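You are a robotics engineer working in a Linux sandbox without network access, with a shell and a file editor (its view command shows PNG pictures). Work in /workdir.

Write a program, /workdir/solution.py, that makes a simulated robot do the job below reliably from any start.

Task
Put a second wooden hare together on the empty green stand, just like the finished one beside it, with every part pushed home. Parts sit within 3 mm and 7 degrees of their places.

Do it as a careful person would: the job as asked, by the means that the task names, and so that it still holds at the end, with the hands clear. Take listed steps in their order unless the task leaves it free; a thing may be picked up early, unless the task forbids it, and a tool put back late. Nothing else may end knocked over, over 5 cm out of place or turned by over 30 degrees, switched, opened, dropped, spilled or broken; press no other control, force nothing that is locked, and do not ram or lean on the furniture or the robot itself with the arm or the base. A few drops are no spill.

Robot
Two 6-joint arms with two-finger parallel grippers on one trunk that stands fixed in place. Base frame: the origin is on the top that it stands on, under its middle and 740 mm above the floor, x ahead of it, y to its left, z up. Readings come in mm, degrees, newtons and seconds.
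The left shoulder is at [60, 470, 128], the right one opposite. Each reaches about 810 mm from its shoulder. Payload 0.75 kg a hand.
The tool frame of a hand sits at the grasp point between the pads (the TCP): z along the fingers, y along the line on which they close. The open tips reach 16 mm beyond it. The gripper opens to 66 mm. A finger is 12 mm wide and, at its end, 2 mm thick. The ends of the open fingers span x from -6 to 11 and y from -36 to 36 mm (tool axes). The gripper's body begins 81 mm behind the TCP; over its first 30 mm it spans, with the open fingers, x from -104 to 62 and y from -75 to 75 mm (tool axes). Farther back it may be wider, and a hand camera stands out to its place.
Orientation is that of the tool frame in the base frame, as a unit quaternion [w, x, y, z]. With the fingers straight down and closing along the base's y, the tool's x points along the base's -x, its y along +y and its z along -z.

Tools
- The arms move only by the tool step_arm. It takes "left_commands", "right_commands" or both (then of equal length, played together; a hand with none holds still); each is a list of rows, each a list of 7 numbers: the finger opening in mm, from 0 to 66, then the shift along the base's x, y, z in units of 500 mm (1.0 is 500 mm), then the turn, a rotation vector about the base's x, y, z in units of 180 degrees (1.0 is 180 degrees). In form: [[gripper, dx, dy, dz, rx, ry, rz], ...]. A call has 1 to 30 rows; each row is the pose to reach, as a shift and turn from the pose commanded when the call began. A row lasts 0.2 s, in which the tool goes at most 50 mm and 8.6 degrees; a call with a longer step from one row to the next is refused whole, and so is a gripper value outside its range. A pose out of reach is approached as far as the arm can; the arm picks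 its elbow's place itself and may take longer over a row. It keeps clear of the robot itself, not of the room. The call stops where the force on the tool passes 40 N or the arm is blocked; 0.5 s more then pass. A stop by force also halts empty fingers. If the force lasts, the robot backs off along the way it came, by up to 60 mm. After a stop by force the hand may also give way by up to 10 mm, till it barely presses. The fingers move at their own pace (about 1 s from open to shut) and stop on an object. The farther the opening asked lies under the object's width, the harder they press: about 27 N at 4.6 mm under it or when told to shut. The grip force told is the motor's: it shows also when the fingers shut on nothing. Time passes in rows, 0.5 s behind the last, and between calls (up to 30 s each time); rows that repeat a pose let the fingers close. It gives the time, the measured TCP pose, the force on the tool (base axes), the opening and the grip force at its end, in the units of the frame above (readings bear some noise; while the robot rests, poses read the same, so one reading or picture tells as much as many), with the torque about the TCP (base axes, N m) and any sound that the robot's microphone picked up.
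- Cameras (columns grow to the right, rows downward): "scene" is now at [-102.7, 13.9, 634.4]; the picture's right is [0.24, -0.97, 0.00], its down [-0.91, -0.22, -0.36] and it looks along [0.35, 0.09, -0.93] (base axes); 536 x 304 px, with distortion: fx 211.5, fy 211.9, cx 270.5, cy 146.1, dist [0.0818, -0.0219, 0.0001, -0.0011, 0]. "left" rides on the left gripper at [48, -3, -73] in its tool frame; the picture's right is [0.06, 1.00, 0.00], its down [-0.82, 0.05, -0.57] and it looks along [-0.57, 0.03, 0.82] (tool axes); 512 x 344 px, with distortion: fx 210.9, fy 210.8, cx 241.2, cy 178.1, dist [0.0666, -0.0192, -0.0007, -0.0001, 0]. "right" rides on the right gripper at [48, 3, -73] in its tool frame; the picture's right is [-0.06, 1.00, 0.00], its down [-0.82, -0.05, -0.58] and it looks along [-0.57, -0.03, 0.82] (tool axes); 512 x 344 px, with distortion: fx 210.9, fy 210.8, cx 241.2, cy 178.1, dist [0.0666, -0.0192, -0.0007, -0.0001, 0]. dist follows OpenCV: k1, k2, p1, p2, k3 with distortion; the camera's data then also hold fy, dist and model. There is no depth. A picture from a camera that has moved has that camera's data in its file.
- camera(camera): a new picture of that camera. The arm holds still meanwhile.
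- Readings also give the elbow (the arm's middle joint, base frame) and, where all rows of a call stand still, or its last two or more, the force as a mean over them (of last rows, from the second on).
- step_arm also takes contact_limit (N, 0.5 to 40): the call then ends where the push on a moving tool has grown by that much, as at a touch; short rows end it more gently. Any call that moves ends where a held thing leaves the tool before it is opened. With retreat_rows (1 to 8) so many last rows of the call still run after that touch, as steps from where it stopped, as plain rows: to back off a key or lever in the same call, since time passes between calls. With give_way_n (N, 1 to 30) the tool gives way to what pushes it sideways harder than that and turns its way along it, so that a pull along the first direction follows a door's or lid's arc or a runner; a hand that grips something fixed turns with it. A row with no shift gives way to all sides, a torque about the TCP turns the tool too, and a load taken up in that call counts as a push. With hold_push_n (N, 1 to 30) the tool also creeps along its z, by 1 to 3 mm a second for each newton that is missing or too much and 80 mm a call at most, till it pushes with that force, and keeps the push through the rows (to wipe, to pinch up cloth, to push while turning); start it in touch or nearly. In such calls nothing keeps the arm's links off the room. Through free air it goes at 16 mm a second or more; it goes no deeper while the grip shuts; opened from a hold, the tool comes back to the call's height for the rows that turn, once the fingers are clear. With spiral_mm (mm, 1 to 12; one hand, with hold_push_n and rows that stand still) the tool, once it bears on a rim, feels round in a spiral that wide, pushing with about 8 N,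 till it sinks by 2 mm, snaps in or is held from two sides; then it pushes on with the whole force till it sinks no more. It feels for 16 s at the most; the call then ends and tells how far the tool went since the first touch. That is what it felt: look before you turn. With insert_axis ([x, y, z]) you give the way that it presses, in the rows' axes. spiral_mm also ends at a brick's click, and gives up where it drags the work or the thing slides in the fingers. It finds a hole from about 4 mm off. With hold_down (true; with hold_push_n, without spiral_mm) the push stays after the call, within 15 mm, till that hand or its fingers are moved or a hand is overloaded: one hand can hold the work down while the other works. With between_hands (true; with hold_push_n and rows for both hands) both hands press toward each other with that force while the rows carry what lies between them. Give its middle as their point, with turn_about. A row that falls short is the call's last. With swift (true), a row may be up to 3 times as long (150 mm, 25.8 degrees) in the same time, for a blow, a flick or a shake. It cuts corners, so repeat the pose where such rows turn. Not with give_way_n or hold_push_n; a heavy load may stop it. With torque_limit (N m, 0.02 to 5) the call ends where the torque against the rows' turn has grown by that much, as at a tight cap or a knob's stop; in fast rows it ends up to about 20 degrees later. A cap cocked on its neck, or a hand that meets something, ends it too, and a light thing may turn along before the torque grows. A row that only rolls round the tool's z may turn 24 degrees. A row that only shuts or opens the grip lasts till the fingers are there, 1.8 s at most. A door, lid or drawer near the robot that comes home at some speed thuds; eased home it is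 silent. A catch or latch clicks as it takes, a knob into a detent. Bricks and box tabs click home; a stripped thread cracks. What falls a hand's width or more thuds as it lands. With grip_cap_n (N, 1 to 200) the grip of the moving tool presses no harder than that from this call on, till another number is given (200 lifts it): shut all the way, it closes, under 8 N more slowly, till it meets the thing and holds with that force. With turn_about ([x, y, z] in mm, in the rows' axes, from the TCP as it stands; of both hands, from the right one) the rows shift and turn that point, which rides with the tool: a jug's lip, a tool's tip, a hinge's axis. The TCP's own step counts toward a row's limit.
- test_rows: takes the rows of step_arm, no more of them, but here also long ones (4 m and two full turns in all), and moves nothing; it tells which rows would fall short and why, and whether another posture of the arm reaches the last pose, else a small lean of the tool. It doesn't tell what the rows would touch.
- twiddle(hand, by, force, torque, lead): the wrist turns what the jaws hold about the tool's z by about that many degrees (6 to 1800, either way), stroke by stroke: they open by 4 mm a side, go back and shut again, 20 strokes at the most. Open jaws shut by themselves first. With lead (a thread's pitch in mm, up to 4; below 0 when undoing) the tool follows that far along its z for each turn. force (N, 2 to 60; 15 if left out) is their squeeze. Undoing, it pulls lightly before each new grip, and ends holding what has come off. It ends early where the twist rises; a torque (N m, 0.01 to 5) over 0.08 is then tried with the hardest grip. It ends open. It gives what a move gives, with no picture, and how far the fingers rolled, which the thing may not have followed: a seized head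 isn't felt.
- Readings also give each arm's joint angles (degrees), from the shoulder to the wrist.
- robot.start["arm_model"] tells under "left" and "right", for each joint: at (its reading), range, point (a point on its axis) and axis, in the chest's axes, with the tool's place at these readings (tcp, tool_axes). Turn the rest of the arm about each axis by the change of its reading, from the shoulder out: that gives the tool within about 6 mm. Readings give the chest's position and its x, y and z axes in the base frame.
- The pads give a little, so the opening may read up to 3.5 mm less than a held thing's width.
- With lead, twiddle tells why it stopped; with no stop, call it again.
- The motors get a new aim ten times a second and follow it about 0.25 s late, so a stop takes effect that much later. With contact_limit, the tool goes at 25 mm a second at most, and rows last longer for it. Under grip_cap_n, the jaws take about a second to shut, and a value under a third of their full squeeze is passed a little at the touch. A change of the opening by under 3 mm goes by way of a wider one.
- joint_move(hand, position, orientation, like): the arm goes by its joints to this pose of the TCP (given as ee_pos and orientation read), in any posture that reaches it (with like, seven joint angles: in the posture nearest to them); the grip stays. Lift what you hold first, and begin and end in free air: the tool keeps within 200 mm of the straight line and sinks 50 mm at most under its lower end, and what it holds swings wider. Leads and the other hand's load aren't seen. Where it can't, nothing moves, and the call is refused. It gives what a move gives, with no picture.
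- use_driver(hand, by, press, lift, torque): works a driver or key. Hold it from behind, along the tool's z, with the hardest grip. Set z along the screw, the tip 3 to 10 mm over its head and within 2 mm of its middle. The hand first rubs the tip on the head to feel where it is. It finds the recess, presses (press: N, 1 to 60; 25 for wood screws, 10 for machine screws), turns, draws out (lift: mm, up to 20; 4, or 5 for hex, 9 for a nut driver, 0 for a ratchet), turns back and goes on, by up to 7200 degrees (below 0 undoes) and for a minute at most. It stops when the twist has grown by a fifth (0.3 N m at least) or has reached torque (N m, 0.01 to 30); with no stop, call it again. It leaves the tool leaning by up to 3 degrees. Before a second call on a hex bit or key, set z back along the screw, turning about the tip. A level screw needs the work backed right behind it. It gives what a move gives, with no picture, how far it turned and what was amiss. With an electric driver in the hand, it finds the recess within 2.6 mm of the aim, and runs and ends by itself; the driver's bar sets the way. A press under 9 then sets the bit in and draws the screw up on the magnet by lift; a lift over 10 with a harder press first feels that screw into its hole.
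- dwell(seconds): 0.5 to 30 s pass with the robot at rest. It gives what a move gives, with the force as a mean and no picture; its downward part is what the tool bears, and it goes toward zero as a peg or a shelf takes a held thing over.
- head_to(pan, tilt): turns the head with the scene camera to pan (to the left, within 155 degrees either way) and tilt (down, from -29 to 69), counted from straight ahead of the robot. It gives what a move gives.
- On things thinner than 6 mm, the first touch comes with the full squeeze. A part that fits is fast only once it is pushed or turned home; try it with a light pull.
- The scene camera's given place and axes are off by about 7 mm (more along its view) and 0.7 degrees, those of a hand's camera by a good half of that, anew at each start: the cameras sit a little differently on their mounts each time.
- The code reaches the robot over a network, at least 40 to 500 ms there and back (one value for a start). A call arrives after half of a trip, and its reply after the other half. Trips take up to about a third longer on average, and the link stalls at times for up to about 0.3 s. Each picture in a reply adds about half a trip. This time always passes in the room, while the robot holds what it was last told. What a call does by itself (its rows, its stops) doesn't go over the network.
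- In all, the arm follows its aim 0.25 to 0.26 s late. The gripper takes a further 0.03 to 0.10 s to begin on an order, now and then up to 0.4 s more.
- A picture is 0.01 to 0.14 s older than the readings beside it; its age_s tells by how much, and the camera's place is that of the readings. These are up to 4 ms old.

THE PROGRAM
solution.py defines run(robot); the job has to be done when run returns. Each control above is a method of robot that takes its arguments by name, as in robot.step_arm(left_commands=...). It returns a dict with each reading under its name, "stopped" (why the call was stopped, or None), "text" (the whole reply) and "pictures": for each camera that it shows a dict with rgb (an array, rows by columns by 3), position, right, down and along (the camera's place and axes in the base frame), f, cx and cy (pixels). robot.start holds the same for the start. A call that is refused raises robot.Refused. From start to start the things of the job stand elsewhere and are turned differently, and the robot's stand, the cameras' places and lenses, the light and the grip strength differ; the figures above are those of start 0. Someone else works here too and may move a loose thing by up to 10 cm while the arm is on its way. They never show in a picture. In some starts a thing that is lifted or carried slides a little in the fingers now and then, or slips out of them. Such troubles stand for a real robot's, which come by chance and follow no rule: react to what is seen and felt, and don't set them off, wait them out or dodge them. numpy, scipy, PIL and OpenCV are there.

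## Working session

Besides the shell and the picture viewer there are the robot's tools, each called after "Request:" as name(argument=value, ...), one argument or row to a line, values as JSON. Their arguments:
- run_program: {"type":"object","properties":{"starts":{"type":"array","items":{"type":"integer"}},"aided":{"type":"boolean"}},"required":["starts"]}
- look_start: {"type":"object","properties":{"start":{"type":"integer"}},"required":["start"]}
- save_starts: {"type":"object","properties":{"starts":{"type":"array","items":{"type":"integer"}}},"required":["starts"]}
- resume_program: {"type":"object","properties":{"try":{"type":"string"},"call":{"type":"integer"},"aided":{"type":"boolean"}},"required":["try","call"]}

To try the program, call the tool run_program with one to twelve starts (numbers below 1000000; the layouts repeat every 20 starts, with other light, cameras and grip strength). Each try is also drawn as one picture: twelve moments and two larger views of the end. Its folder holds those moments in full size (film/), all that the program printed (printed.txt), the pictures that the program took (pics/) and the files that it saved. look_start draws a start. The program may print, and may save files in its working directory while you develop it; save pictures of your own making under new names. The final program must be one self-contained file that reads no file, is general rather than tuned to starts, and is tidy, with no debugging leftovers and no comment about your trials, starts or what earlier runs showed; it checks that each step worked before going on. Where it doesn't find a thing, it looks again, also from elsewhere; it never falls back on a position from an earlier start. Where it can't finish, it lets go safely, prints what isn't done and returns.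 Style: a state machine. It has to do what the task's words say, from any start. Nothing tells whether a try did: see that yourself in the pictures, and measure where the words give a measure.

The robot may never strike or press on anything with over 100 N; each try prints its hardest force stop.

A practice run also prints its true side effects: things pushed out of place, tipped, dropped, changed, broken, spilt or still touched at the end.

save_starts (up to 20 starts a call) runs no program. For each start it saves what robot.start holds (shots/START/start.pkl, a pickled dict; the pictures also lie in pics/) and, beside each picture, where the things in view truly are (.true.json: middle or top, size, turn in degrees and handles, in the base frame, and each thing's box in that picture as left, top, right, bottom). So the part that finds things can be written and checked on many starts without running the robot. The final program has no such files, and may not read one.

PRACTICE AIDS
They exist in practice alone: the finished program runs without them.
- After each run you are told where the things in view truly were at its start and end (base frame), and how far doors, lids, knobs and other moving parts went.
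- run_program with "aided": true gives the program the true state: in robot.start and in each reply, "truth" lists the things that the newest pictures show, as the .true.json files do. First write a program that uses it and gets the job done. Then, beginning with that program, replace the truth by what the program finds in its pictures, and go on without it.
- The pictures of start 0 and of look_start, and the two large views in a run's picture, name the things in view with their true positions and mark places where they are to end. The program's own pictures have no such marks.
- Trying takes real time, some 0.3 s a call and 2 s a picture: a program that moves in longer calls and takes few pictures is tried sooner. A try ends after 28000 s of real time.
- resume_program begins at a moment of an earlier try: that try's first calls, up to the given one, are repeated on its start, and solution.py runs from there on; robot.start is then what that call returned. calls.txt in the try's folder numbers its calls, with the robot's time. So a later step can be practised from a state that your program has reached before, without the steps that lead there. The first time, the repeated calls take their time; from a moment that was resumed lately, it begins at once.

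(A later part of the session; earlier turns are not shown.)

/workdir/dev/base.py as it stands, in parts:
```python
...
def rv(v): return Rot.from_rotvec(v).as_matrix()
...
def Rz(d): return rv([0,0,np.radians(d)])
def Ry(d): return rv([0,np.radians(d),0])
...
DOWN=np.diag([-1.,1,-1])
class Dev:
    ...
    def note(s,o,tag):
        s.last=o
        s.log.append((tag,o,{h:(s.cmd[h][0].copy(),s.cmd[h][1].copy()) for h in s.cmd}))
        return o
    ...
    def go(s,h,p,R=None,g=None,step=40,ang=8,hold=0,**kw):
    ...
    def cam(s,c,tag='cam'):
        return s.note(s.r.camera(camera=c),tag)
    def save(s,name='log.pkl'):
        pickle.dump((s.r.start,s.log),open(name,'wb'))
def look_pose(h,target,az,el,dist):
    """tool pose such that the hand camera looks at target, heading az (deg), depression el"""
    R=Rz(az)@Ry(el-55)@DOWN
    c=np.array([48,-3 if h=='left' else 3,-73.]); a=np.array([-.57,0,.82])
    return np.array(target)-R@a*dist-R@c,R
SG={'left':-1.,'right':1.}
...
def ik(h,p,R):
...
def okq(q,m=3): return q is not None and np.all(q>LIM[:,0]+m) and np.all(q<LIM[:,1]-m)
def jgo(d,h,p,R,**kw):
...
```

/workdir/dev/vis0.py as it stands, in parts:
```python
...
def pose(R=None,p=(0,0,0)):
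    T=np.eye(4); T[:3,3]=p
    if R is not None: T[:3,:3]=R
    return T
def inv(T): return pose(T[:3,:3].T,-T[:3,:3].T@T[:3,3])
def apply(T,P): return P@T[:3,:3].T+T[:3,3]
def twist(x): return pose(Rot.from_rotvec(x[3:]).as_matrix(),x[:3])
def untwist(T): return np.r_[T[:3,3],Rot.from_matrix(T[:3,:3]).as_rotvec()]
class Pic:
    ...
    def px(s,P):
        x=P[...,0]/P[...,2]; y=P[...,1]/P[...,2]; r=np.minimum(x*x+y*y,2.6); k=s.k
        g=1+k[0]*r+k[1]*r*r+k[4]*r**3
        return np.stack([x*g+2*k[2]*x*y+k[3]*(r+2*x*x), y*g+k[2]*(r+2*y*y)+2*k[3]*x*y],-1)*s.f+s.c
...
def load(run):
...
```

View /workdir/v/a.png

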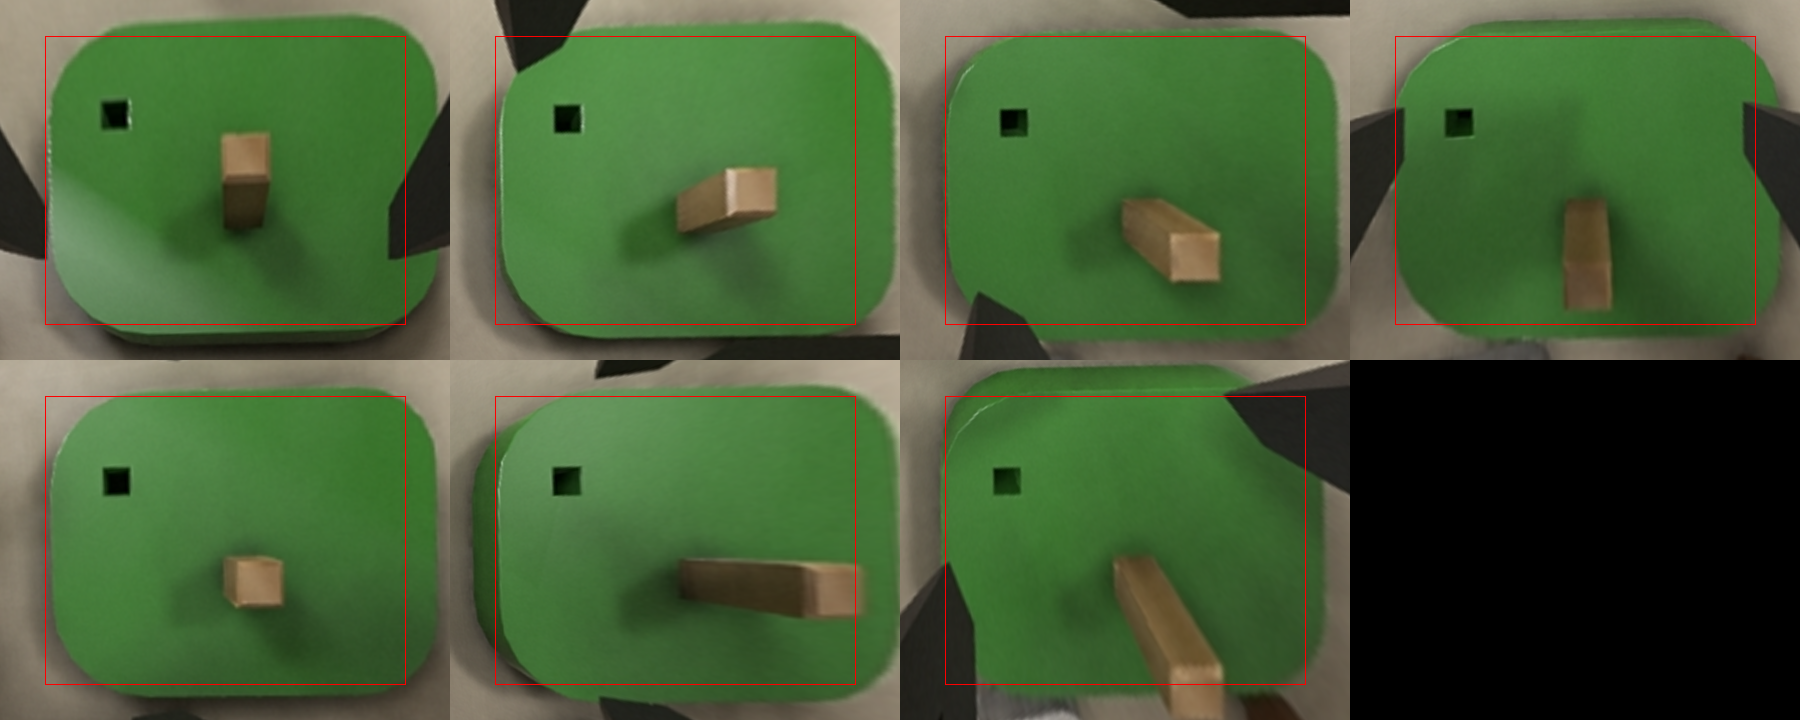

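View /workdir/v/b.png

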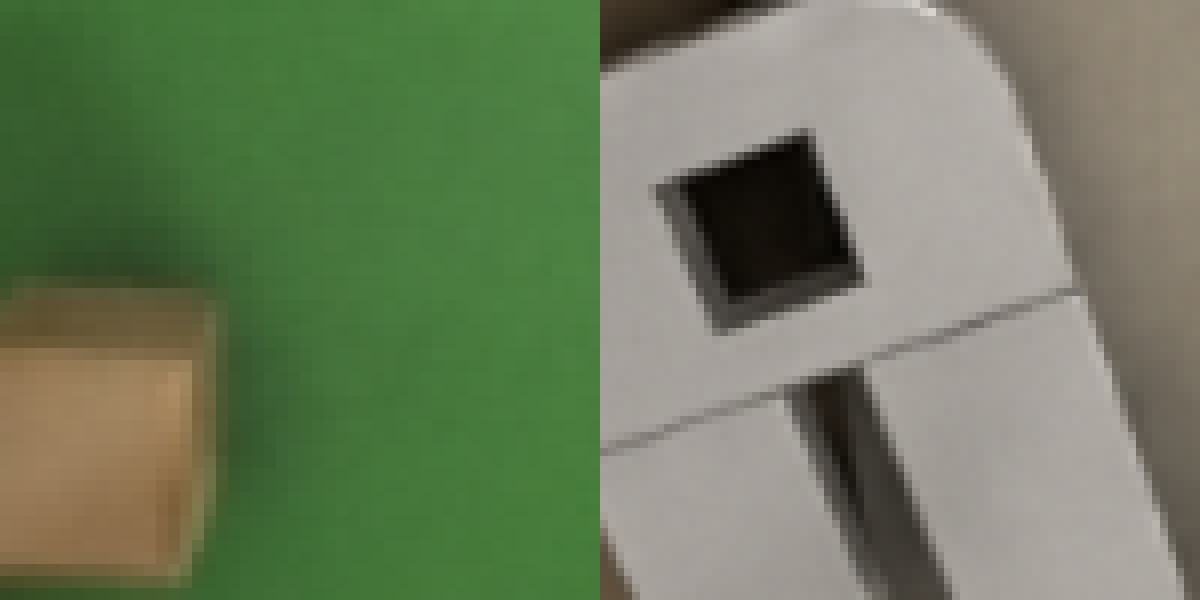

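```bash
cd /workdir; cat > dev/trk.py <<'EOF'
from vis0 import *
from scipy.ndimage import gaussian_filter1d, uniform_filter1d
class Shape:
    def __init__(s,pieces,marks=(),planes=True):
        s.V=np.vstack([v for v,_ in pieces]+[m[0] for m in marks])
        ends=np.cumsum([0]+[len(v) for v,_ in pieces]+[len(m[0]) for m in marks])
        idx=[np.arange(a,b) for a,b in zip(ends,ends[1:])]
        s.pieces=[(i,p,np.unique(np.round(ConvexHull(v).equations,4),axis=0) if planes else None) for i,(v,p) in zip(idx,pieces)]
        s.marks=[(i,np.broadcast_to(m[1],m[0].shape),m[2],m[3]) for i,m in zip(idx[len(pieces):],marks)]
def hits(planes,eye,P,shrink=0.):
    d=(P-eye)@planes[:,:3].T; o=planes[:,:3]@eye+planes[:,3]+shrink
    t=-o/np.where(np.abs(d)<1e-9,1e-9,d)
    a=np.where(d<0,t,-np.inf).max(1); b=np.where(d>0,t,np.inf).min(1)
    return np.where((a<b)&(b>0),a,np.inf)
def samples(pic,sh,T,others=(),gap=2.):
    C=apply(T,sh.V); eye=inv(T)[:3,3]; ok=C[:,2]>8; C[:,2]=np.maximum(C[:,2],8); N=C[:,:2]/C[:,2:]
    out=[]
    def walk(loop,own,paint,outer,keep=None):
        i=loop; j=np.roll(loop,-1); a=pic.px(C[i]); b=pic.px(C[j]); L=np.linalg.norm(b-a,axis=1)+1e-9
        if L.sum()<4: return
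        cs=np.r_[0,np.cumsum(L)]; n=int(min(cs[-1]/gap,400))+1; u=(np.arange(n)+.5)*cs[-1]/n
        k=np.searchsorted(cs,u)-1; t=(u-cs[k])/L[k]
        t=t/C[j[k],2]/(t/C[j[k],2]+(1-t)/C[i[k],2])
        d=(b-a)[k]/L[k,None]; area=np.sum(a[:,0]*b[:,1]-a[:,1]*b[:,0])
        nr=np.c_[d[:,1],-d[:,0]]*np.sign(area)
        m=ok[i[k]]&ok[j[k]]
        if keep is not None: m&=keep[k]
        out.append(np.c_[i[k],j[k],t,nr,np.full(n,own),np.full(n,paint),np.full(n,outer)][m])
    for k,(i,p,pl) in enumerate(sh.pieces):
        walk(i[cv2.convexHull(N[i].astype(np.float32),returnPoints=False)[:,0]],k,p,-1)
    for i,n,p,own in sh.marks:
        v=eye-sh.V[i]; c=np.sum(v*n,1)/np.linalg.norm(v,axis=1)
        if (c>.25).any(): walk(i,own,p,sh.pieces[own][1],(c>.25)&(np.roll(c,-1)>.25))
    S=np.vstack(out) if out else np.zeros((0,8))
    i=S[:,0].astype(int); j=S[:,1].astype(int); t=S[:,2:3]; P=sh.V[i]*(1-t)+sh.V[j]*t
    own=S[:,5].astype(int); inner=S[:,6].astype(int); outer=S[:,7].astype(int); mark=outer>=0
    Pc=apply(T,P); uv=pic.px(Pc); keep=(uv>3).all(1)&(uv<[pic.w-4,pic.h-4]).all(1)&(np.hypot(Pc[:,0],Pc[:,1])<1.5*Pc[:,2])
    Q=Pc+np.c_[S[:,3:5]*Pc[:,2:]/pic.f[0]*.8,np.zeros(len(S))]
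    near=np.full(len(S),np.inf); dist=np.linalg.norm(Pc,axis=1)
    for o,To in [(sh,T)]+list(others):
        Ti=inv(To); Qo=apply(Ti,Q)
        for k,(_,p,pl) in enumerate(o.pieces):
            a=hits(pl,Ti[:3,3],Qo)
            if o is sh and To is T: a[own==k]=np.inf
            keep&=a>1-1.5/dist
            b=(a<near)&~mark; near[b]=a[b]; outer[b]=p
    keep&=outer!=inner
    return dict(i=i[keep],j=j[keep],t=t[keep],P=P[keep],uv=uv[keep],n=S[keep,3:5],inner=inner[keep],outer=outer[keep],own=own[keep])
GREEN,RED,BROWN,WOOD,WHITE,BLUE,DARK,PINK,BLACK,BOARD,CREASE=range(11)
def sig(x): return 1/(1+np.exp(-np.clip(x,-30,30)))
def paints(pic):
    L=np.log(cv2.GaussianBlur(pic.img,(0,0),.6)+6); a=L[...,0]-L[...,1]; b=L[...,1]-L[...,2]; l=L[...,1]
    dark=sig((np.log(42)-L.max(-1))*8)
    M=[sig((-a-.12)*25)*sig((b-.05)*20),sig((a-.6-.45*b)*14),sig((a-.39)*25)*sig((b-.2)*15),sig((a-.14)*30)*sig((.42-a)*25)*sig((b-.2)*20),
       sig((.1-b)*50)*sig((.1-abs(a))*40)*sig((l-4.2)*6),sig((-b-.12)*20),dark,sig((a-.3)*20)*sig((.15-b)*15),
       sig((np.log(70)-L.max(-1))*8)*sig((.2-abs(a))*20),sig((.15-a)*40)*sig((.08-abs(b-.17))*40),a*0]
    return np.array(M,np.float32)
def find_edges(pic,S,reach):
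    if not hasattr(pic,'maps'): pic.maps=paints(pic)
    s=np.arange(-reach-3,reach+3.01,.5); n=S['n']; tg=n[:,::-1]*[1,-1]
    uv=S['uv'][:,None]+s[None,:,None]*n[:,None]
    c=sum(pic.at(pic.img,uv+k*tg[:,None]) for k in (-.8,0,.8))/3
    g=np.linalg.norm(gaussian_filter1d(c,1.2,axis=1,order=1),axis=2)*2
    lum=gaussian_filter1d(c.mean(2),2,axis=1)+25
    pm=np.zeros(g.shape)
    for p in np.unique(S['inner']):
        m=S['inner']==p; pm[m]=pic.at(pic.maps[p],uv[m])
    for p in np.unique(S['outer'][S['outer']>=0]):
        m=S['outer']==p; pm[m]-=pic.at(pic.maps[p],uv[m])*.7
    u=uniform_filter1d(pm,4,axis=1); step=np.zeros(g.shape); step[:,4:-4]=u[:,:-8]-u[:,8:]
    peak=np.zeros(g.shape,bool); peak[:,1:-1]=(g[:,1:-1]>g[:,:-2])&(g[:,1:-1]>=g[:,2:])
    rel=g/lum; q=rel/(rel+.08)*np.clip(.2+step,0.02,1)*peak*(np.abs(s)<=reach)
    k=np.argmax(q*np.exp(-.5*(s/reach)**2),1); k=np.clip(k,1,len(s)-2); r=np.arange(len(k))
    den=g[r,k-1]-2*g[r,k]+g[r,k+1]
    off=s[k]+.25*np.clip((g[r,k-1]-g[r,k+1])/np.minimum(den,-1e-6),-2,2)
    return off,q[r,k]
def jac_point(pic,T,S):
    C=apply(T,S['P']); n=S['n']*pic.f
    return np.c_[n/C[:,2:],-np.sum(n*C[:,:2],1)/C[:,2]**2]@T[:3,:3]
def jac(pic,T,S):
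    a=jac_point(pic,T,S); return np.c_[a,np.cross(S['P'],a)]
def fit(pic,sh,T,others=(),reaches=(12,8,5,3,2,2,1.5),sd=(10,10,10,.08,.08,.08),T0=None):
    T0=T if T0 is None else T0; W=np.diag(1/np.array(sd)**2)
    for reach in reaches:
        S=samples(pic,sh,T,others)
        if len(S['P'])<8: return T,0,None
        off,q=find_edges(pic,S,reach); J=jac(pic,T,S); x=np.zeros(6); e=untwist(inv(T0)@T); c=max(.35,reach/4)
        for _ in range(5):
            r=off-J@x; w=q/(1+(r/c)**2)**(1 if _<2 else 2)/(c*2)**2
            H=J.T@(J*w[:,None]); x=np.linalg.solve(H+W,J.T@(w*off)-W@e)
        T=T@twist(x)
    r=off-J@x
    return T,float(np.mean(q*np.exp(-.5*(r/.7)**2))),dict(S=S,r=r,w=w,q=q,J=J,H=H)
def draw(pic,items,box=None,sc=4,size=None):
    Ss=[samples(pic,sh,T,[o for o in items if o[1] is not T],gap=1.) for sh,T in items]
    if box is None:
        uv=Ss[0]['uv'] if len(Ss[0]['uv']) else np.array([[200,100],[300,200.]]); c=(uv.min(0)+uv.max(0))/2; h=(uv.max(0)-uv.min(0)).max()/2+6; box=(c[0]-h,c[1]-h,c[0]+h,c[1]+h)
    if size: sc=size/(box[2]-box[0])
    A=np.array([[-sc,0,box[2]*sc],[0,-sc,box[3]*sc]]); W=size or int((box[2]-box[0])*sc); H=int(round(W*(box[3]-box[1])/(box[2]-box[0])))
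    im=cv2.warpAffine(pic.rgb[:,:,::-1],A,(W,H),flags=cv2.INTER_CUBIC)
    for S in Ss:
        for u in S['uv']@A[:,:2].T+A[:,2]: cv2.circle(im,(int(u[0]*8),int(u[1]*8)),5,(255,255,0),-1,cv2.LINE_AA,3)
    return im
def sheet(ims,cols,name):
    H=max(i.shape[0] for i in ims); W=max(i.shape[1] for i in ims)
    ims=[cv2.copyMakeBorder(i,0,H-i.shape[0],0,W-i.shape[1],0) for i in ims]
    while len(ims)%cols: ims.append(ims[0]*0)
    cv2.imwrite(name,np.vstack([np.hstack(ims[i:i+cols]) for i in range(0,len(ims),cols)]))
def shapefit(make,par,free,obs,iters=6,sd=2.,reaches=(3,2,1.5),psd=(10,10,10,.08,.08,.08)):
    """obs: list of [pic,T,others]; refines par[free] and the poses"""
    for it in range(iters):
        sh=make(par); dV=[]
        for k in free:
            p=dict(par); p[k]+=.01; dV.append((make(p,False).V-sh.V)/.01)
        A=np.eye(len(free))/sd**2; b=np.zeros(len(free)); sc=[]; rs=[]
        for o in obs:
            o[1],s,f=fit(o[0],sh,o[1],o[2],reaches,psd); sc.append(s)
            if f is None: continue
            S=f['S']; a=jac_point(o[0],o[1],S); w=f['q']/(1+(f['r']/.7)**2); J=f['J']
            K=np.array([np.sum(a*(d[S['i']]*(1-S['t'])+d[S['j']]*S['t']),1) for d in dV]).T
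            Hi=np.linalg.inv(J.T@(J*w[:,None])+np.diag(1/np.array(psd)**2)); B=K.T@(J*w[:,None])
            A+=K.T@(K*w[:,None])-B@Hi@B.T; b+=K.T@(w*f['r'])-B@Hi@(J.T@(w*f['r'])); rs.append(f['r'][f['q']>.2])
        x=np.linalg.solve(A,b)
        for k,v in zip(free,x): par[k]+=v
    e=np.sqrt(np.diag(np.linalg.inv(A)))*.5
    print('score',np.round(sc,2),'mad',np.median(np.abs(np.concatenate(rs))).round(3)); print(' '.join(f'{k}={par[k]:.2f}({s:.2f})' for k,s in zip(free,e)))
    return par
def rrect(x0,x1,y0,y1,r,n=6):
    r=np.broadcast_to(r,4); out=[]
    for k,(x,y,sx,sy) in enumerate([(x1,y1,-1,-1),(x0,y1,1,-1),(x0,y0,1,1),(x1,y0,-1,1)]):
        a=(k+np.linspace(0,1,n+1))*np.pi/2; out.append(np.c_[x+sx*r[k]+r[k]*np.cos(a),y+sy*r[k]+r[k]*np.sin(a)])
    return np.vstack(out)
def rect(x,y,a,b=None):
    b=a if b is None else b
    return np.array([[x+a/2,y+b/2],[x-a/2,y+b/2],[x-a/2,y-b/2],[x+a/2,y-b/2]])
def at(xy,z): return np.c_[xy,np.full(len(xy),z)]
def prism(xy,z0,z1): return np.vstack([at(xy,z0),at(xy,z1)])
def peg(x,y,a,b,z0,z1,c,h):
    s=np.sign(z1-z0); return np.vstack([prism(rect(x,y,a,b),z0,z1-s*h),at(rect(x,y,a-2*c,b-2*c),z1)])
def ring(r,n=32,ry=None):
    a=np.arange(n)*2*np.pi/n; return np.c_[r*np.cos(a),(r if ry is None else ry)*np.sin(a)]
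def lathe(prof,n=32): return np.vstack([at(ring(r,n),z) for z,r in prof])
def ball(c,r,n=12):
    a=np.linspace(.2,np.pi-.2,n//2+1); return lathe(zip(np.cos(a),np.sin(a)),n)*r+c
UP=np.array([0,0,1.])
def finger_mask(pic,S): pass
EOF
cat > dev/fit_stand.py <<'EOF'
from trk import *
import pickle
def mk(p,planes=True):
    o=rrect(-p['a']/2,p['a']/2,-p['b']/2,p['b']/2,p['r'],5)
    return Shape([(prism(o,6,p['zt']),GREEN),(peg(p['px'],p['py'],p['pw'],p['pw'],p['zt'],p['pz'],p['c'],p['ch']),WOOD)],
        [(at(rect(p['hx'],p['hy'],p['hw']),p['zt']),UP,DARK,0)],planes)
if __name__=='__main__':
    par=dict(a=96,b=120,r=28,zt=21.,px=-10.,py=0.,pw=12.,pz=47.,c=1.,ch=1.5,hx=20.,hy=39.,hw=8.6)
    st,P=load('005'); obs=[]
    for p in P[:7]:
        T=inv(p.T)@pose(None,(190,20,0)); T,s,f=fit(p,mk(par),T,reaches=(20,15,12,8,5,3,2)); obs.append([p,T,[]])
    shapefit(mk,par,['a','r','zt','px','py','pw','pz','c','hx','hy','hw'],obs)
    for p,T,_ in obs:
        Tc=pose(None,(190,20,0))@inv(T); print(np.round(Tc[:3,3]-p.T[:3,3],1),np.round(np.degrees(untwist(Tc@inv(p.T))[3:]),2))
    sheet([draw(p,[(mk(par),T)],size=600) for p,T,_ in obs[:6]],3,'/workdir/v/a.png')
EOF
cd dev; time python3 fit_stand.py
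```

```text
score [0.51 0.57 0.52 0.51 0.58 0.59 0.54] mad 0.119
a=95.71(0.09) r=29.60(0.09) zt=21.57(0.14) px=-10.08(0.06) py=0.10(0.08) pw=12.12(0.05) pz=46.55(0.21) c=1.00(0.17) hx=20.00(0.07) hy=39.23(0.07) hw=8.45(0.07)
[ 6.5  3.2 -9.6] [ 1.47  0.41 -0.87]
[ 5.5 -0.7 -8.6] [ 0.93  0.34 -0.92]
[-0.2 -2.2 -8.7] [ 0.64  0.06 -0.84]
[-3.4  0.3 -9.5] [ 0.67  0.43 -1.15]
[ 1.7  0.1 -8.8] [ 1.35  0.19 -0.88]
[ 2.4 -5.3 -6.4] [ 0.94 -0.17 -0.72]
[-4.6 -2.7 -6.2] [-0.19  0.14 -1.  ]
real	0m2.286s
user	0m1.895s
sys	0m0.376s
```

View /workdir/v/a.png

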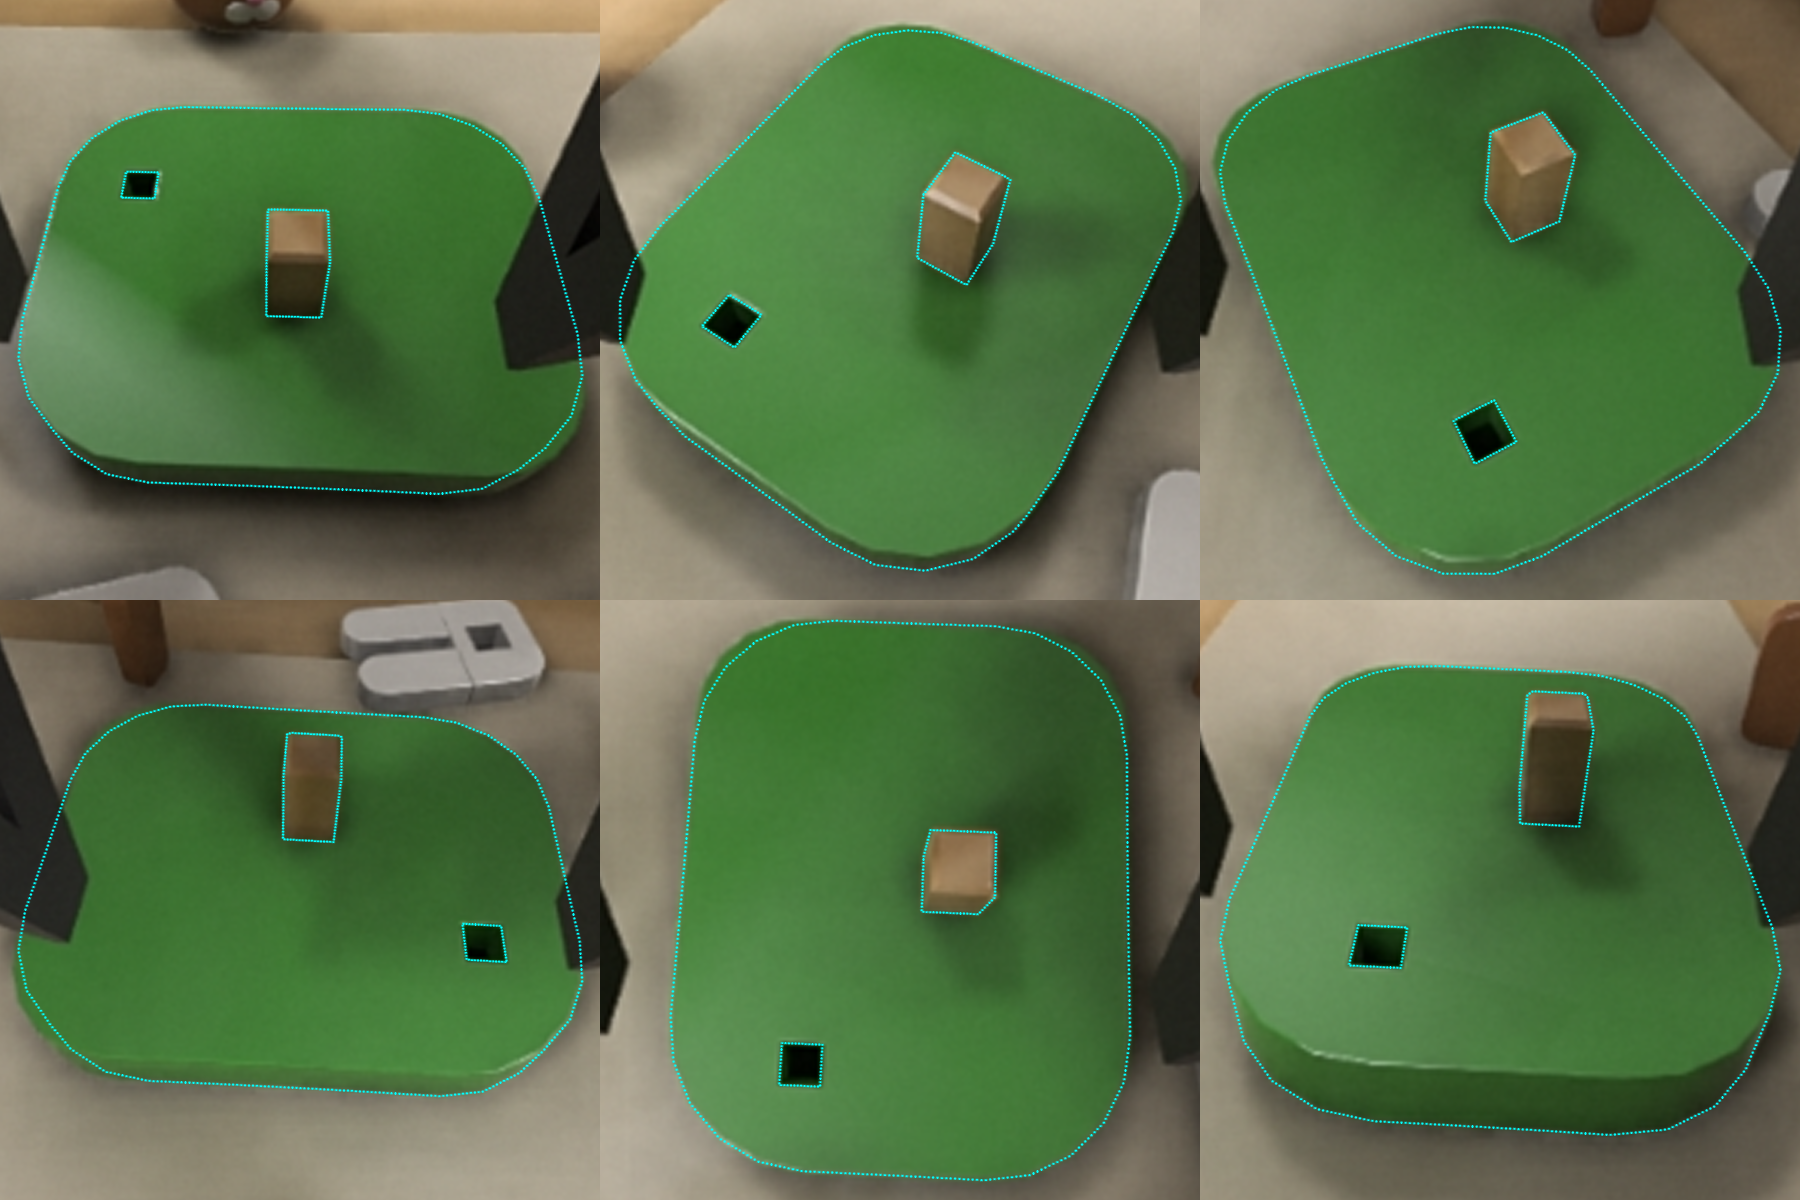

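```bash
cd /workdir/dev; cat > models0.py <<'EOF'
from trk import *
from scipy.interpolate import PchipInterpolator, CubicSpline
def stand(p,planes=True):
    o=rrect(-p['a']/2,p['a']/2,-p['b']/2,p['b']/2,[p['r0'],p['r1'],p['r2'],p['r3']],5)
    return Shape([(prism(o,6,p['zt']),GREEN),(peg(p['px'],p['py'],p['pw'],p['pw'],p['zt'],p['pz'],p['c'],p['ch']),WOOD)],
        [(at(rect(p['hx'],p['hy'],p['hw']),p['zt']),UP,DARK,0)],planes)
STAND=dict(a=96,b=120,r0=30,r1=30,r2=26,r3=26,zt=22.,px=-10.,py=0.,pw=12.,pz=47.,c=1.,ch=1.5,hx=20.,hy=39.,hw=8.6)
def feet(p,planes=True):
    w=p['w']/2
    ps=[(prism(rrect(p['x0'],p['x1'],-w,w,[0,p['r'],p['r'],0],4),0,p['h']),WHITE)]
    for s in (1,-1):
        o=rrect(p['x1'],p['x2'],p['g'],p['w2']/2,[p['rt'],0,0,p['rt']],4)*[1,s]; ps.append((prism(o,0,p['h']),WHITE))
    return Shape(ps,[(at(rect(0,0,p['hw']),p['h']),UP,DARK,0),(at(rect(0,0,p['hw']),0),-UP,DARK,0)],planes)
FEET=dict(w=42,w2=42,x0=-16,x1=13,x2=45,g=3,r=10,rt=8.9,h=9,hw=13)
def smooth(z,r,n=17):
    z=np.array(z,float); u=(1-np.cos(np.linspace(.35,np.pi-.35,n)))/2; u=(u-u[0])/(u[-1]-u[0]); zz=u*(z[-1]-z[0])+z[0]
    return np.c_[zz,np.sqrt(np.maximum(CubicSpline(z,np.array(r)**2)(zz),.01))]
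def body(p,planes=True):
    H=p['H']; pr=smooth(np.linspace(0,H,7),[p[f'r{i}'] for i in range(7)]); V=lathe(pr,48); V[:,1]=np.clip(V[:,1]*p['sy'],-p['w']/2,p['w']/2)
    ms=[(at(rect(0,0,p['hw']),0),-UP,DARK,0)]
    for s in (1,-1):
        q=rect(p['ax'],p['az'],p['aw']); ms.append((np.c_[q[:,0],np.full(4,s*p['w']/2),q[:,1]],np.array([0,s,0.]),DARK,0))
    o=ring(p['by'],20,p['bh'])+[0,p['bz']]; x=np.sqrt((np.interp(o[:,1],pr[:,0],pr[:,1])+.2)**2-o[:,0]**2); n=np.c_[x,o[:,0],x*0]
    ms.append((np.c_[x,o],n/np.linalg.norm(n,axis=1)[:,None],WHITE,0))
    return Shape([(V,BROWN),(peg(0,0,p['pw'],p['pw'],H,p['pz'],p['c'],1.5),WOOD),(ball([p['tx'],0,p['tz']],p['tr'],16),WHITE)],ms,planes)
BODY=dict(H=66,r0=17,r1=24,r2=26,r3=26,r4=24,r5=20,r6=11,sy=1.,w=44,hw=13,ax=0,az=44,aw=9.6,pw=10,pz=84,c=1,tx=-28,tz=16,tr=9,by=10,bh=12,bz=24)
def head(p,planes=True):
    H=p['H']; pr=smooth(np.linspace(0,H,5),[p[f'r{i}'] for i in range(5)],13)
    ms=[(at(rect(0,0,p['hw']),0),-UP,DARK,0)]+[(at(rect(p['ex'],s*p['ey'],p['ea'],p['eb']),H),UP,DARK,0) for s in (1,-1)]
    ps=[(lathe(pr,40),BROWN),(ball([p['nx'],0,p['nz']],p['nr'],10),PINK)]
    for s in (1,-1):
        ps+=[(ball([0,0,0],1,12)*[p['ma'],p['mb'],p['mc']]+[p['mx'],s*p['my'],p['mz']],WHITE),(ball([p['ix'],s*p['iy'],p['iz']],p['ir'],10),DARK)]
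    return Shape(ps,ms,planes)
HEAD=dict(H=34,r0=13,r1=20.5,r2=23,r3=21.5,r4=16.5,hw=11,ex=0,ey=10,ea=6.6,eb=8.6,nx=22.5,nz=14.5,nr=2.5,ma=3,mb=4.5,mc=3.5,mx=20.5,my=4,mz=10.5,ix=20.5,iy=9,iz=21,ir=2.5)
def collar(p,planes=True):
    h=p['h']/2; ps=[(prism(ring(p['r']),-h,h),RED)]
    for s in (1,-1):
        ps.append((np.array([[x,s*y,t*z] for x in (p['b0'],p['b1']) for y,z in ((0,p['bi']),(p['by'],p['bo'])) for t in (1,-1)],float),RED))
    return Shape(ps,[(at(rect(0,0,p['hw']),h),UP,DARK,0),(at(rect(0,0,p['hw']),-h),-UP,DARK,0)],planes)
COLLAR=dict(h=7,r=15,b0=14.5,b1=21,by=13,bi=2,bo=4.5,hw=11)
def arm(p,planes=True):
    w=p['w']/2; a=np.linspace(0,np.pi,9)
    o=np.vstack([np.c_[w*np.cos(a),p['z1']-p['rt']+p['rt']*np.sin(a)],[[-w,p['z0']+p['ch']],[-p['wb']/2,p['z0']],[p['wb']/2,p['z0']],[w,p['z0']+p['ch']]]])
    return Shape([(prism(o,0,p['t'])[:,[0,2,1]],BROWN),(peg(0,0,p['pw'],p['pv'],0,-p['pl'],p['c'],1.5)[:,[0,2,1]],WOOD)],[],planes)
ARM=dict(w=18,z1=9,rt=9,z0=-31,ch=5,wb=13,t=9,pw=9,pv=9,pl=12,c=1)
def egg(p,planes=True):
    H=p['H']; z=H*np.array([0,.1,.3,.5,.7,.9,1]); pr=smooth(z,[p[f'r{i}'] for i in range(7)])
    return Shape([(lathe(pr,28),BLUE),(peg(0,0,p['pw'],p['pw'],0,-p['pl'],p['c'],1.5),WOOD)],[],planes)
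EGG=dict(H=34,r0=4,r1=9,r2=12.5,r3=13,r4=11.3,r5=6.8,r6=1,pw=7.6,pl=10,c=1)
EOF
cat > fit_parts.py <<'EOF'
from models0 import *
from base import Rz,Ry,Rx
import pickle
st,P=load('005'); ims=[]
def init(p,sh,Ts,n=1):
    best=(None,-1)
    for T in Ts:
        T=inv(p.T)@T
        for d in ([0,0,0],[0,6,-5],[6,3,-3],[-6,3,-3],[0,-6,-5]):
            T1,s,f=fit(p,sh,pose(None,d)@T,reaches=(12,9,6,4,3,2))
            if s>best[1]: best=(T1,s)
    return best[0]
def job(name,mk,par,idx,Ts,free,show=4):
    obs=[[P[i],init(P[i],mk(par),Ts),[]] for i in idx]
    print(name); shapefit(mk,par,free,obs,iters=8)
    for p,T,_ in obs[:show]: ims.append(draw(p,[(mk(par),T)],size=300))
    return obs
job('stand',stand,STAND,range(7),[pose(None,(190,20,0))],['a','r0','r1','r2','r3','zt','px','py','pw','pz','c','hx','hy','hw'],0)
job('feet',feet,FEET,[7,8,9,3],[pose(Rz(-77),np.array([100,60,6])-Rz(-77)@[14.5,0,0])],['x0','x1','x2','g','r','rt','h','hw','w2'])
job('head',head,HEAD,[10,11,12,13,14,15],[pose(Rz(-160)@Rz(a)@Ry(15)@Rz(-a),(304,40,20))@pose(None,(0,0,-17)) for a in (120,160,200)],[k for k in HEAD if k not in('H','hw','ex')],6)
job('body',body,BODY,range(16,24),[pose(Ry(96)@Rz(a),(369,-247,27))@pose(None,(5,0,-42)) for a in (-40,40,-20,20)],[k for k in BODY if k not in('w','ax','sy')],8)
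job('collar',collar,COLLAR,range(28,33),[pose(Rz(168),(116,-276,10))@pose(None,(-3,0,0))],['h','b0','b1','by','bi','bo','hw'],5)
job('arm',arm,ARM,range(33,38),[pose(Rz(-16+a),(113,-40,26))@pose(None,(0,1.5,11)) for a in (0,180)],['z1','rt','ch','wb','t','pw','pv','pl','c','w'],5)
sheet(ims,6,'/workdir/v/a.png')
pickle.dump(dict(STAND=STAND,FEET=FEET,HEAD=HEAD,BODY=BODY,COLLAR=COLLAR,ARM=ARM),open('par0.pkl','wb'))
EOF
time python3 fit_parts.py
```

```text
stand
score [0.61 0.65 0.59 0.61 0.67 0.65 0.58] mad 0.094
a=95.90(0.08) r0=30.00(0.11) r1=30.01(0.12) r2=23.81(0.18) r3=23.59(0.17) zt=21.67(0.13) px=-10.03(0.06) py=-0.07(0.07) pw=12.15(0.05) pz=46.49(0.21) c=0.76(0.17) hx=20.06(0.07) hy=39.14(0.06) hw=8.46(0.07)
feet
score [0.53 0.65 0.56 0.54] mad 0.118
x0=-14.80(0.09) x1=13.53(0.33) x2=46.00(0.25) g=3.23(0.06) r=6.92(0.24) rt=8.29(0.26) h=7.81(0.21) hw=12.23(0.09) w2=42.24(0.13)
head
score [0.37 0.28 0.22 0.3  0.32 0.33] mad 0.146
r0=12.36(0.69) r1=20.95(0.28) r2=22.85(0.19) r3=21.59(0.16) r4=16.12(0.19) ey=9.50(0.11) ea=6.20(0.12) eb=8.17(0.15) nx=22.83(0.26) nz=14.90(0.29) nr=2.57(0.12) ma=2.93(0.35) mb=5.44(0.46) mc=3.56(0.35) mx=20.69(0.34) my=3.81(0.40) mz=10.28(0.35) ix=20.42(0.24) iy=8.77(0.13) iz=21.38(0.22) ir=1.86(0.07)
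body
score [0.52 0.47 0.54 0.35 0.37 0.52 0.38 0.48] mad 0.14
H=62.97(0.22) r0=16.46(0.15) r1=24.27(0.08) r2=26.13(0.11) r3=26.01(0.11) r4=24.49(0.09) r5=20.35(0.10) r6=10.48(0.38) hw=11.60(0.13) az=42.17(0.21) aw=10.12(0.21) pw=9.55(0.09) pz=82.25(0.30) c=1.18(0.40) tx=-27.22(0.16) tz=15.84(0.12) tr=8.04(0.04) by=10.00(1.00) bh=12.00(1.00) bz=24.00(1.00)
collar
score [0.6  0.52 0.71 0.64 0.58] mad 0.113
h=7.51(0.12) b0=14.07(0.13) b1=21.53(0.11) by=13.20(0.07) bi=1.23(0.26) bo=4.03(0.11) hw=10.19(0.08)
arm
score [0.43 0.36 0.45 0.34 0.38] mad 0.147
z1=9.25(0.22) rt=7.13(0.51) ch=2.51(0.35) wb=10.78(0.77) t=8.67(0.15) pw=8.58(0.16) pv=8.37(0.24) pl=12.65(0.26) c=1.15(0.30) w=17.03(0.24)
real	0m22.240s
user	0m28.580s
sys	0m2.328s
```

View /workdir/v/a.png

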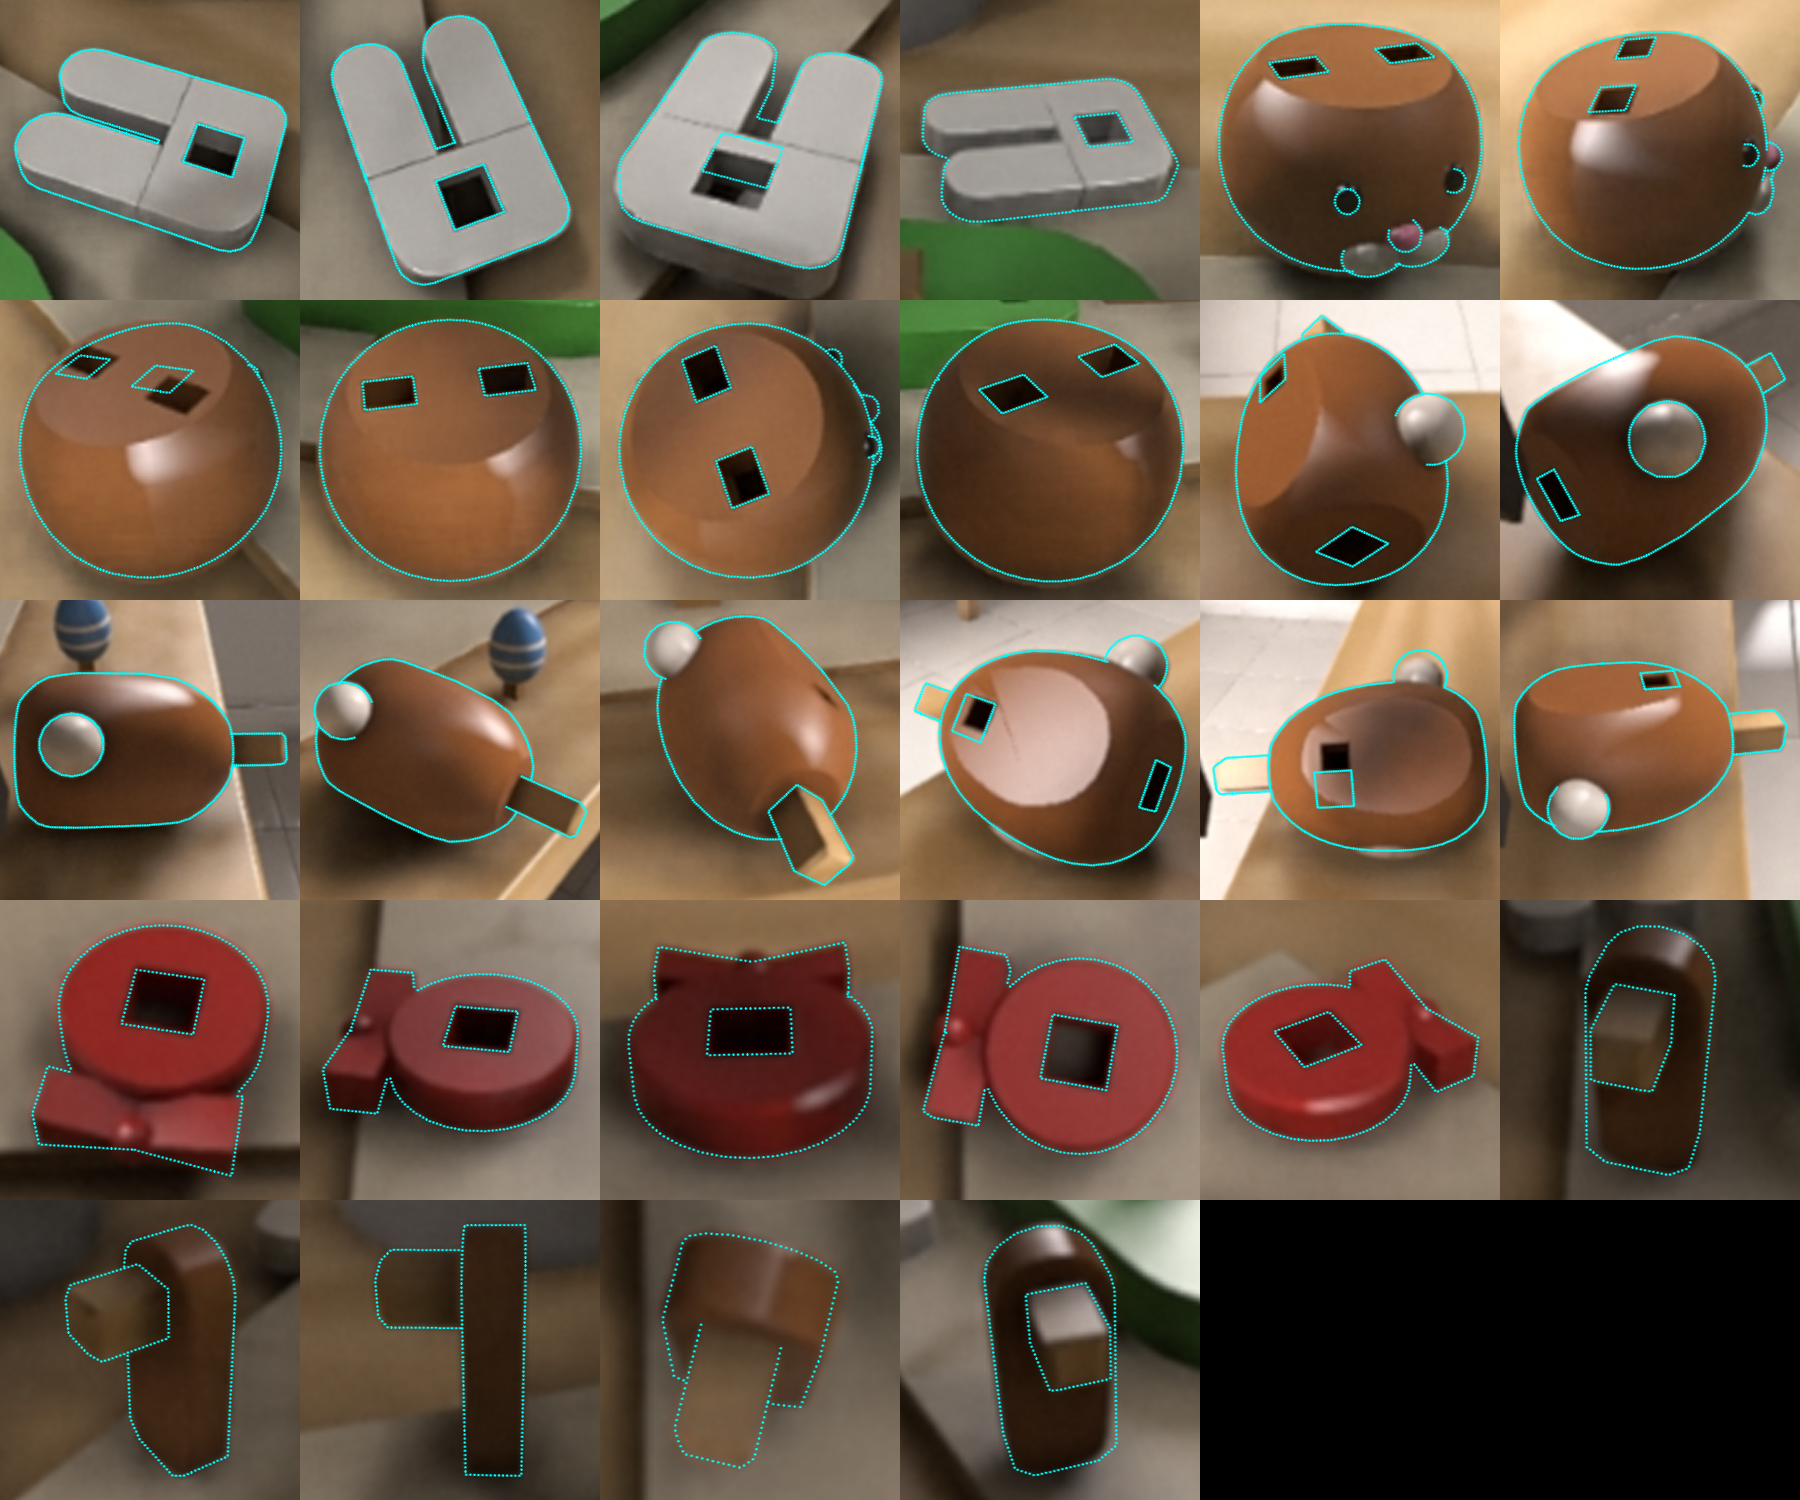

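```bash
cd /workdir
cat > dev/e3.py <<'EOF'
def run(robot):
    d=Dev(robot)
    try: main(d)
    finally: d.save()
def main(d):
    S=np.array([t for t in d.last['truth'] if t['name']=='hare stand'][0]['centre']); S[2]=25
    rng=np.random.default_rng(int(d.last['left_ee_pos'][0]*10))
    park={'left':([330,330,280],Rz(-30)@DOWN),'right':([330,-330,280],Rz(30)@DOWN)}
    for h in park: d.go(h,d.cmd[h][0]+[0,0,40])
    d.go('left',[330,330,280]); d.go('right',[330,-330,280])
    for h in ('left','right'):
        s=SG[h]; n=0; views=[]
        while len(views)<16:
            az=s*rng.uniform(-60,220); el=rng.uniform(25,95); dist=rng.uniform(135,260)
            p,R=look_pose(h,S+np.r_[rng.uniform(-20,20,2),0],az,el,dist)
            if okq(ik(h,p,R),8) and p[2]>85 and (p-R[:,2]*100)[0]>130 and (p-R[:,2]*100)[1]<S[1]+110: views.append((s*az,p,R))
        views.sort(key=lambda v:v[0])
        jgo(d,h,S+[30,-s*40,190],views[0][2]) if okq(ik(h,S+[30,-s*40,190],views[0][2])) else None
        for _,p,R in views:
            jgo(d,h,p,R); d.cam(h,'pose')
        p,R=S+[0,0,55],Rz(s*90)@DOWN
        jgo(d,h,p+[0,0,30],R); d.go(h,p); d.cam(h,'step')
        if h=='left':
            for ax in range(3):
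                for k in (2,2,2,2,-2,-2,-2,-2):
                    p=p+np.eye(3)[ax]*k; d.go(h,p,R); d.cam(h,'step')
            for ax in (2,0):
                for k in (1,1,1,-1,-1,-1):
                    R=rv(np.eye(3)[ax]*np.radians(k))@R; d.go(h,p,R); d.cam(h,'step')
        d.go(h,p+[0,0,80]); jgo(d,h,*park[h])
    for g in (50,35,20,8,0,66):
        d.g['left']=d.g['right']=g
        o=d.r.step_arm(left_commands=[[g,0,0,0,0,0,0]]*2,right_commands=[[g,0,0,0,0,0,0]]*2); d.note(o,'g')
        d.cam('left','fingers'); d.cam('right','fingers')
EOF
cat dev/base.py dev/e3.py > solution.py
```

```text
(no output)
```

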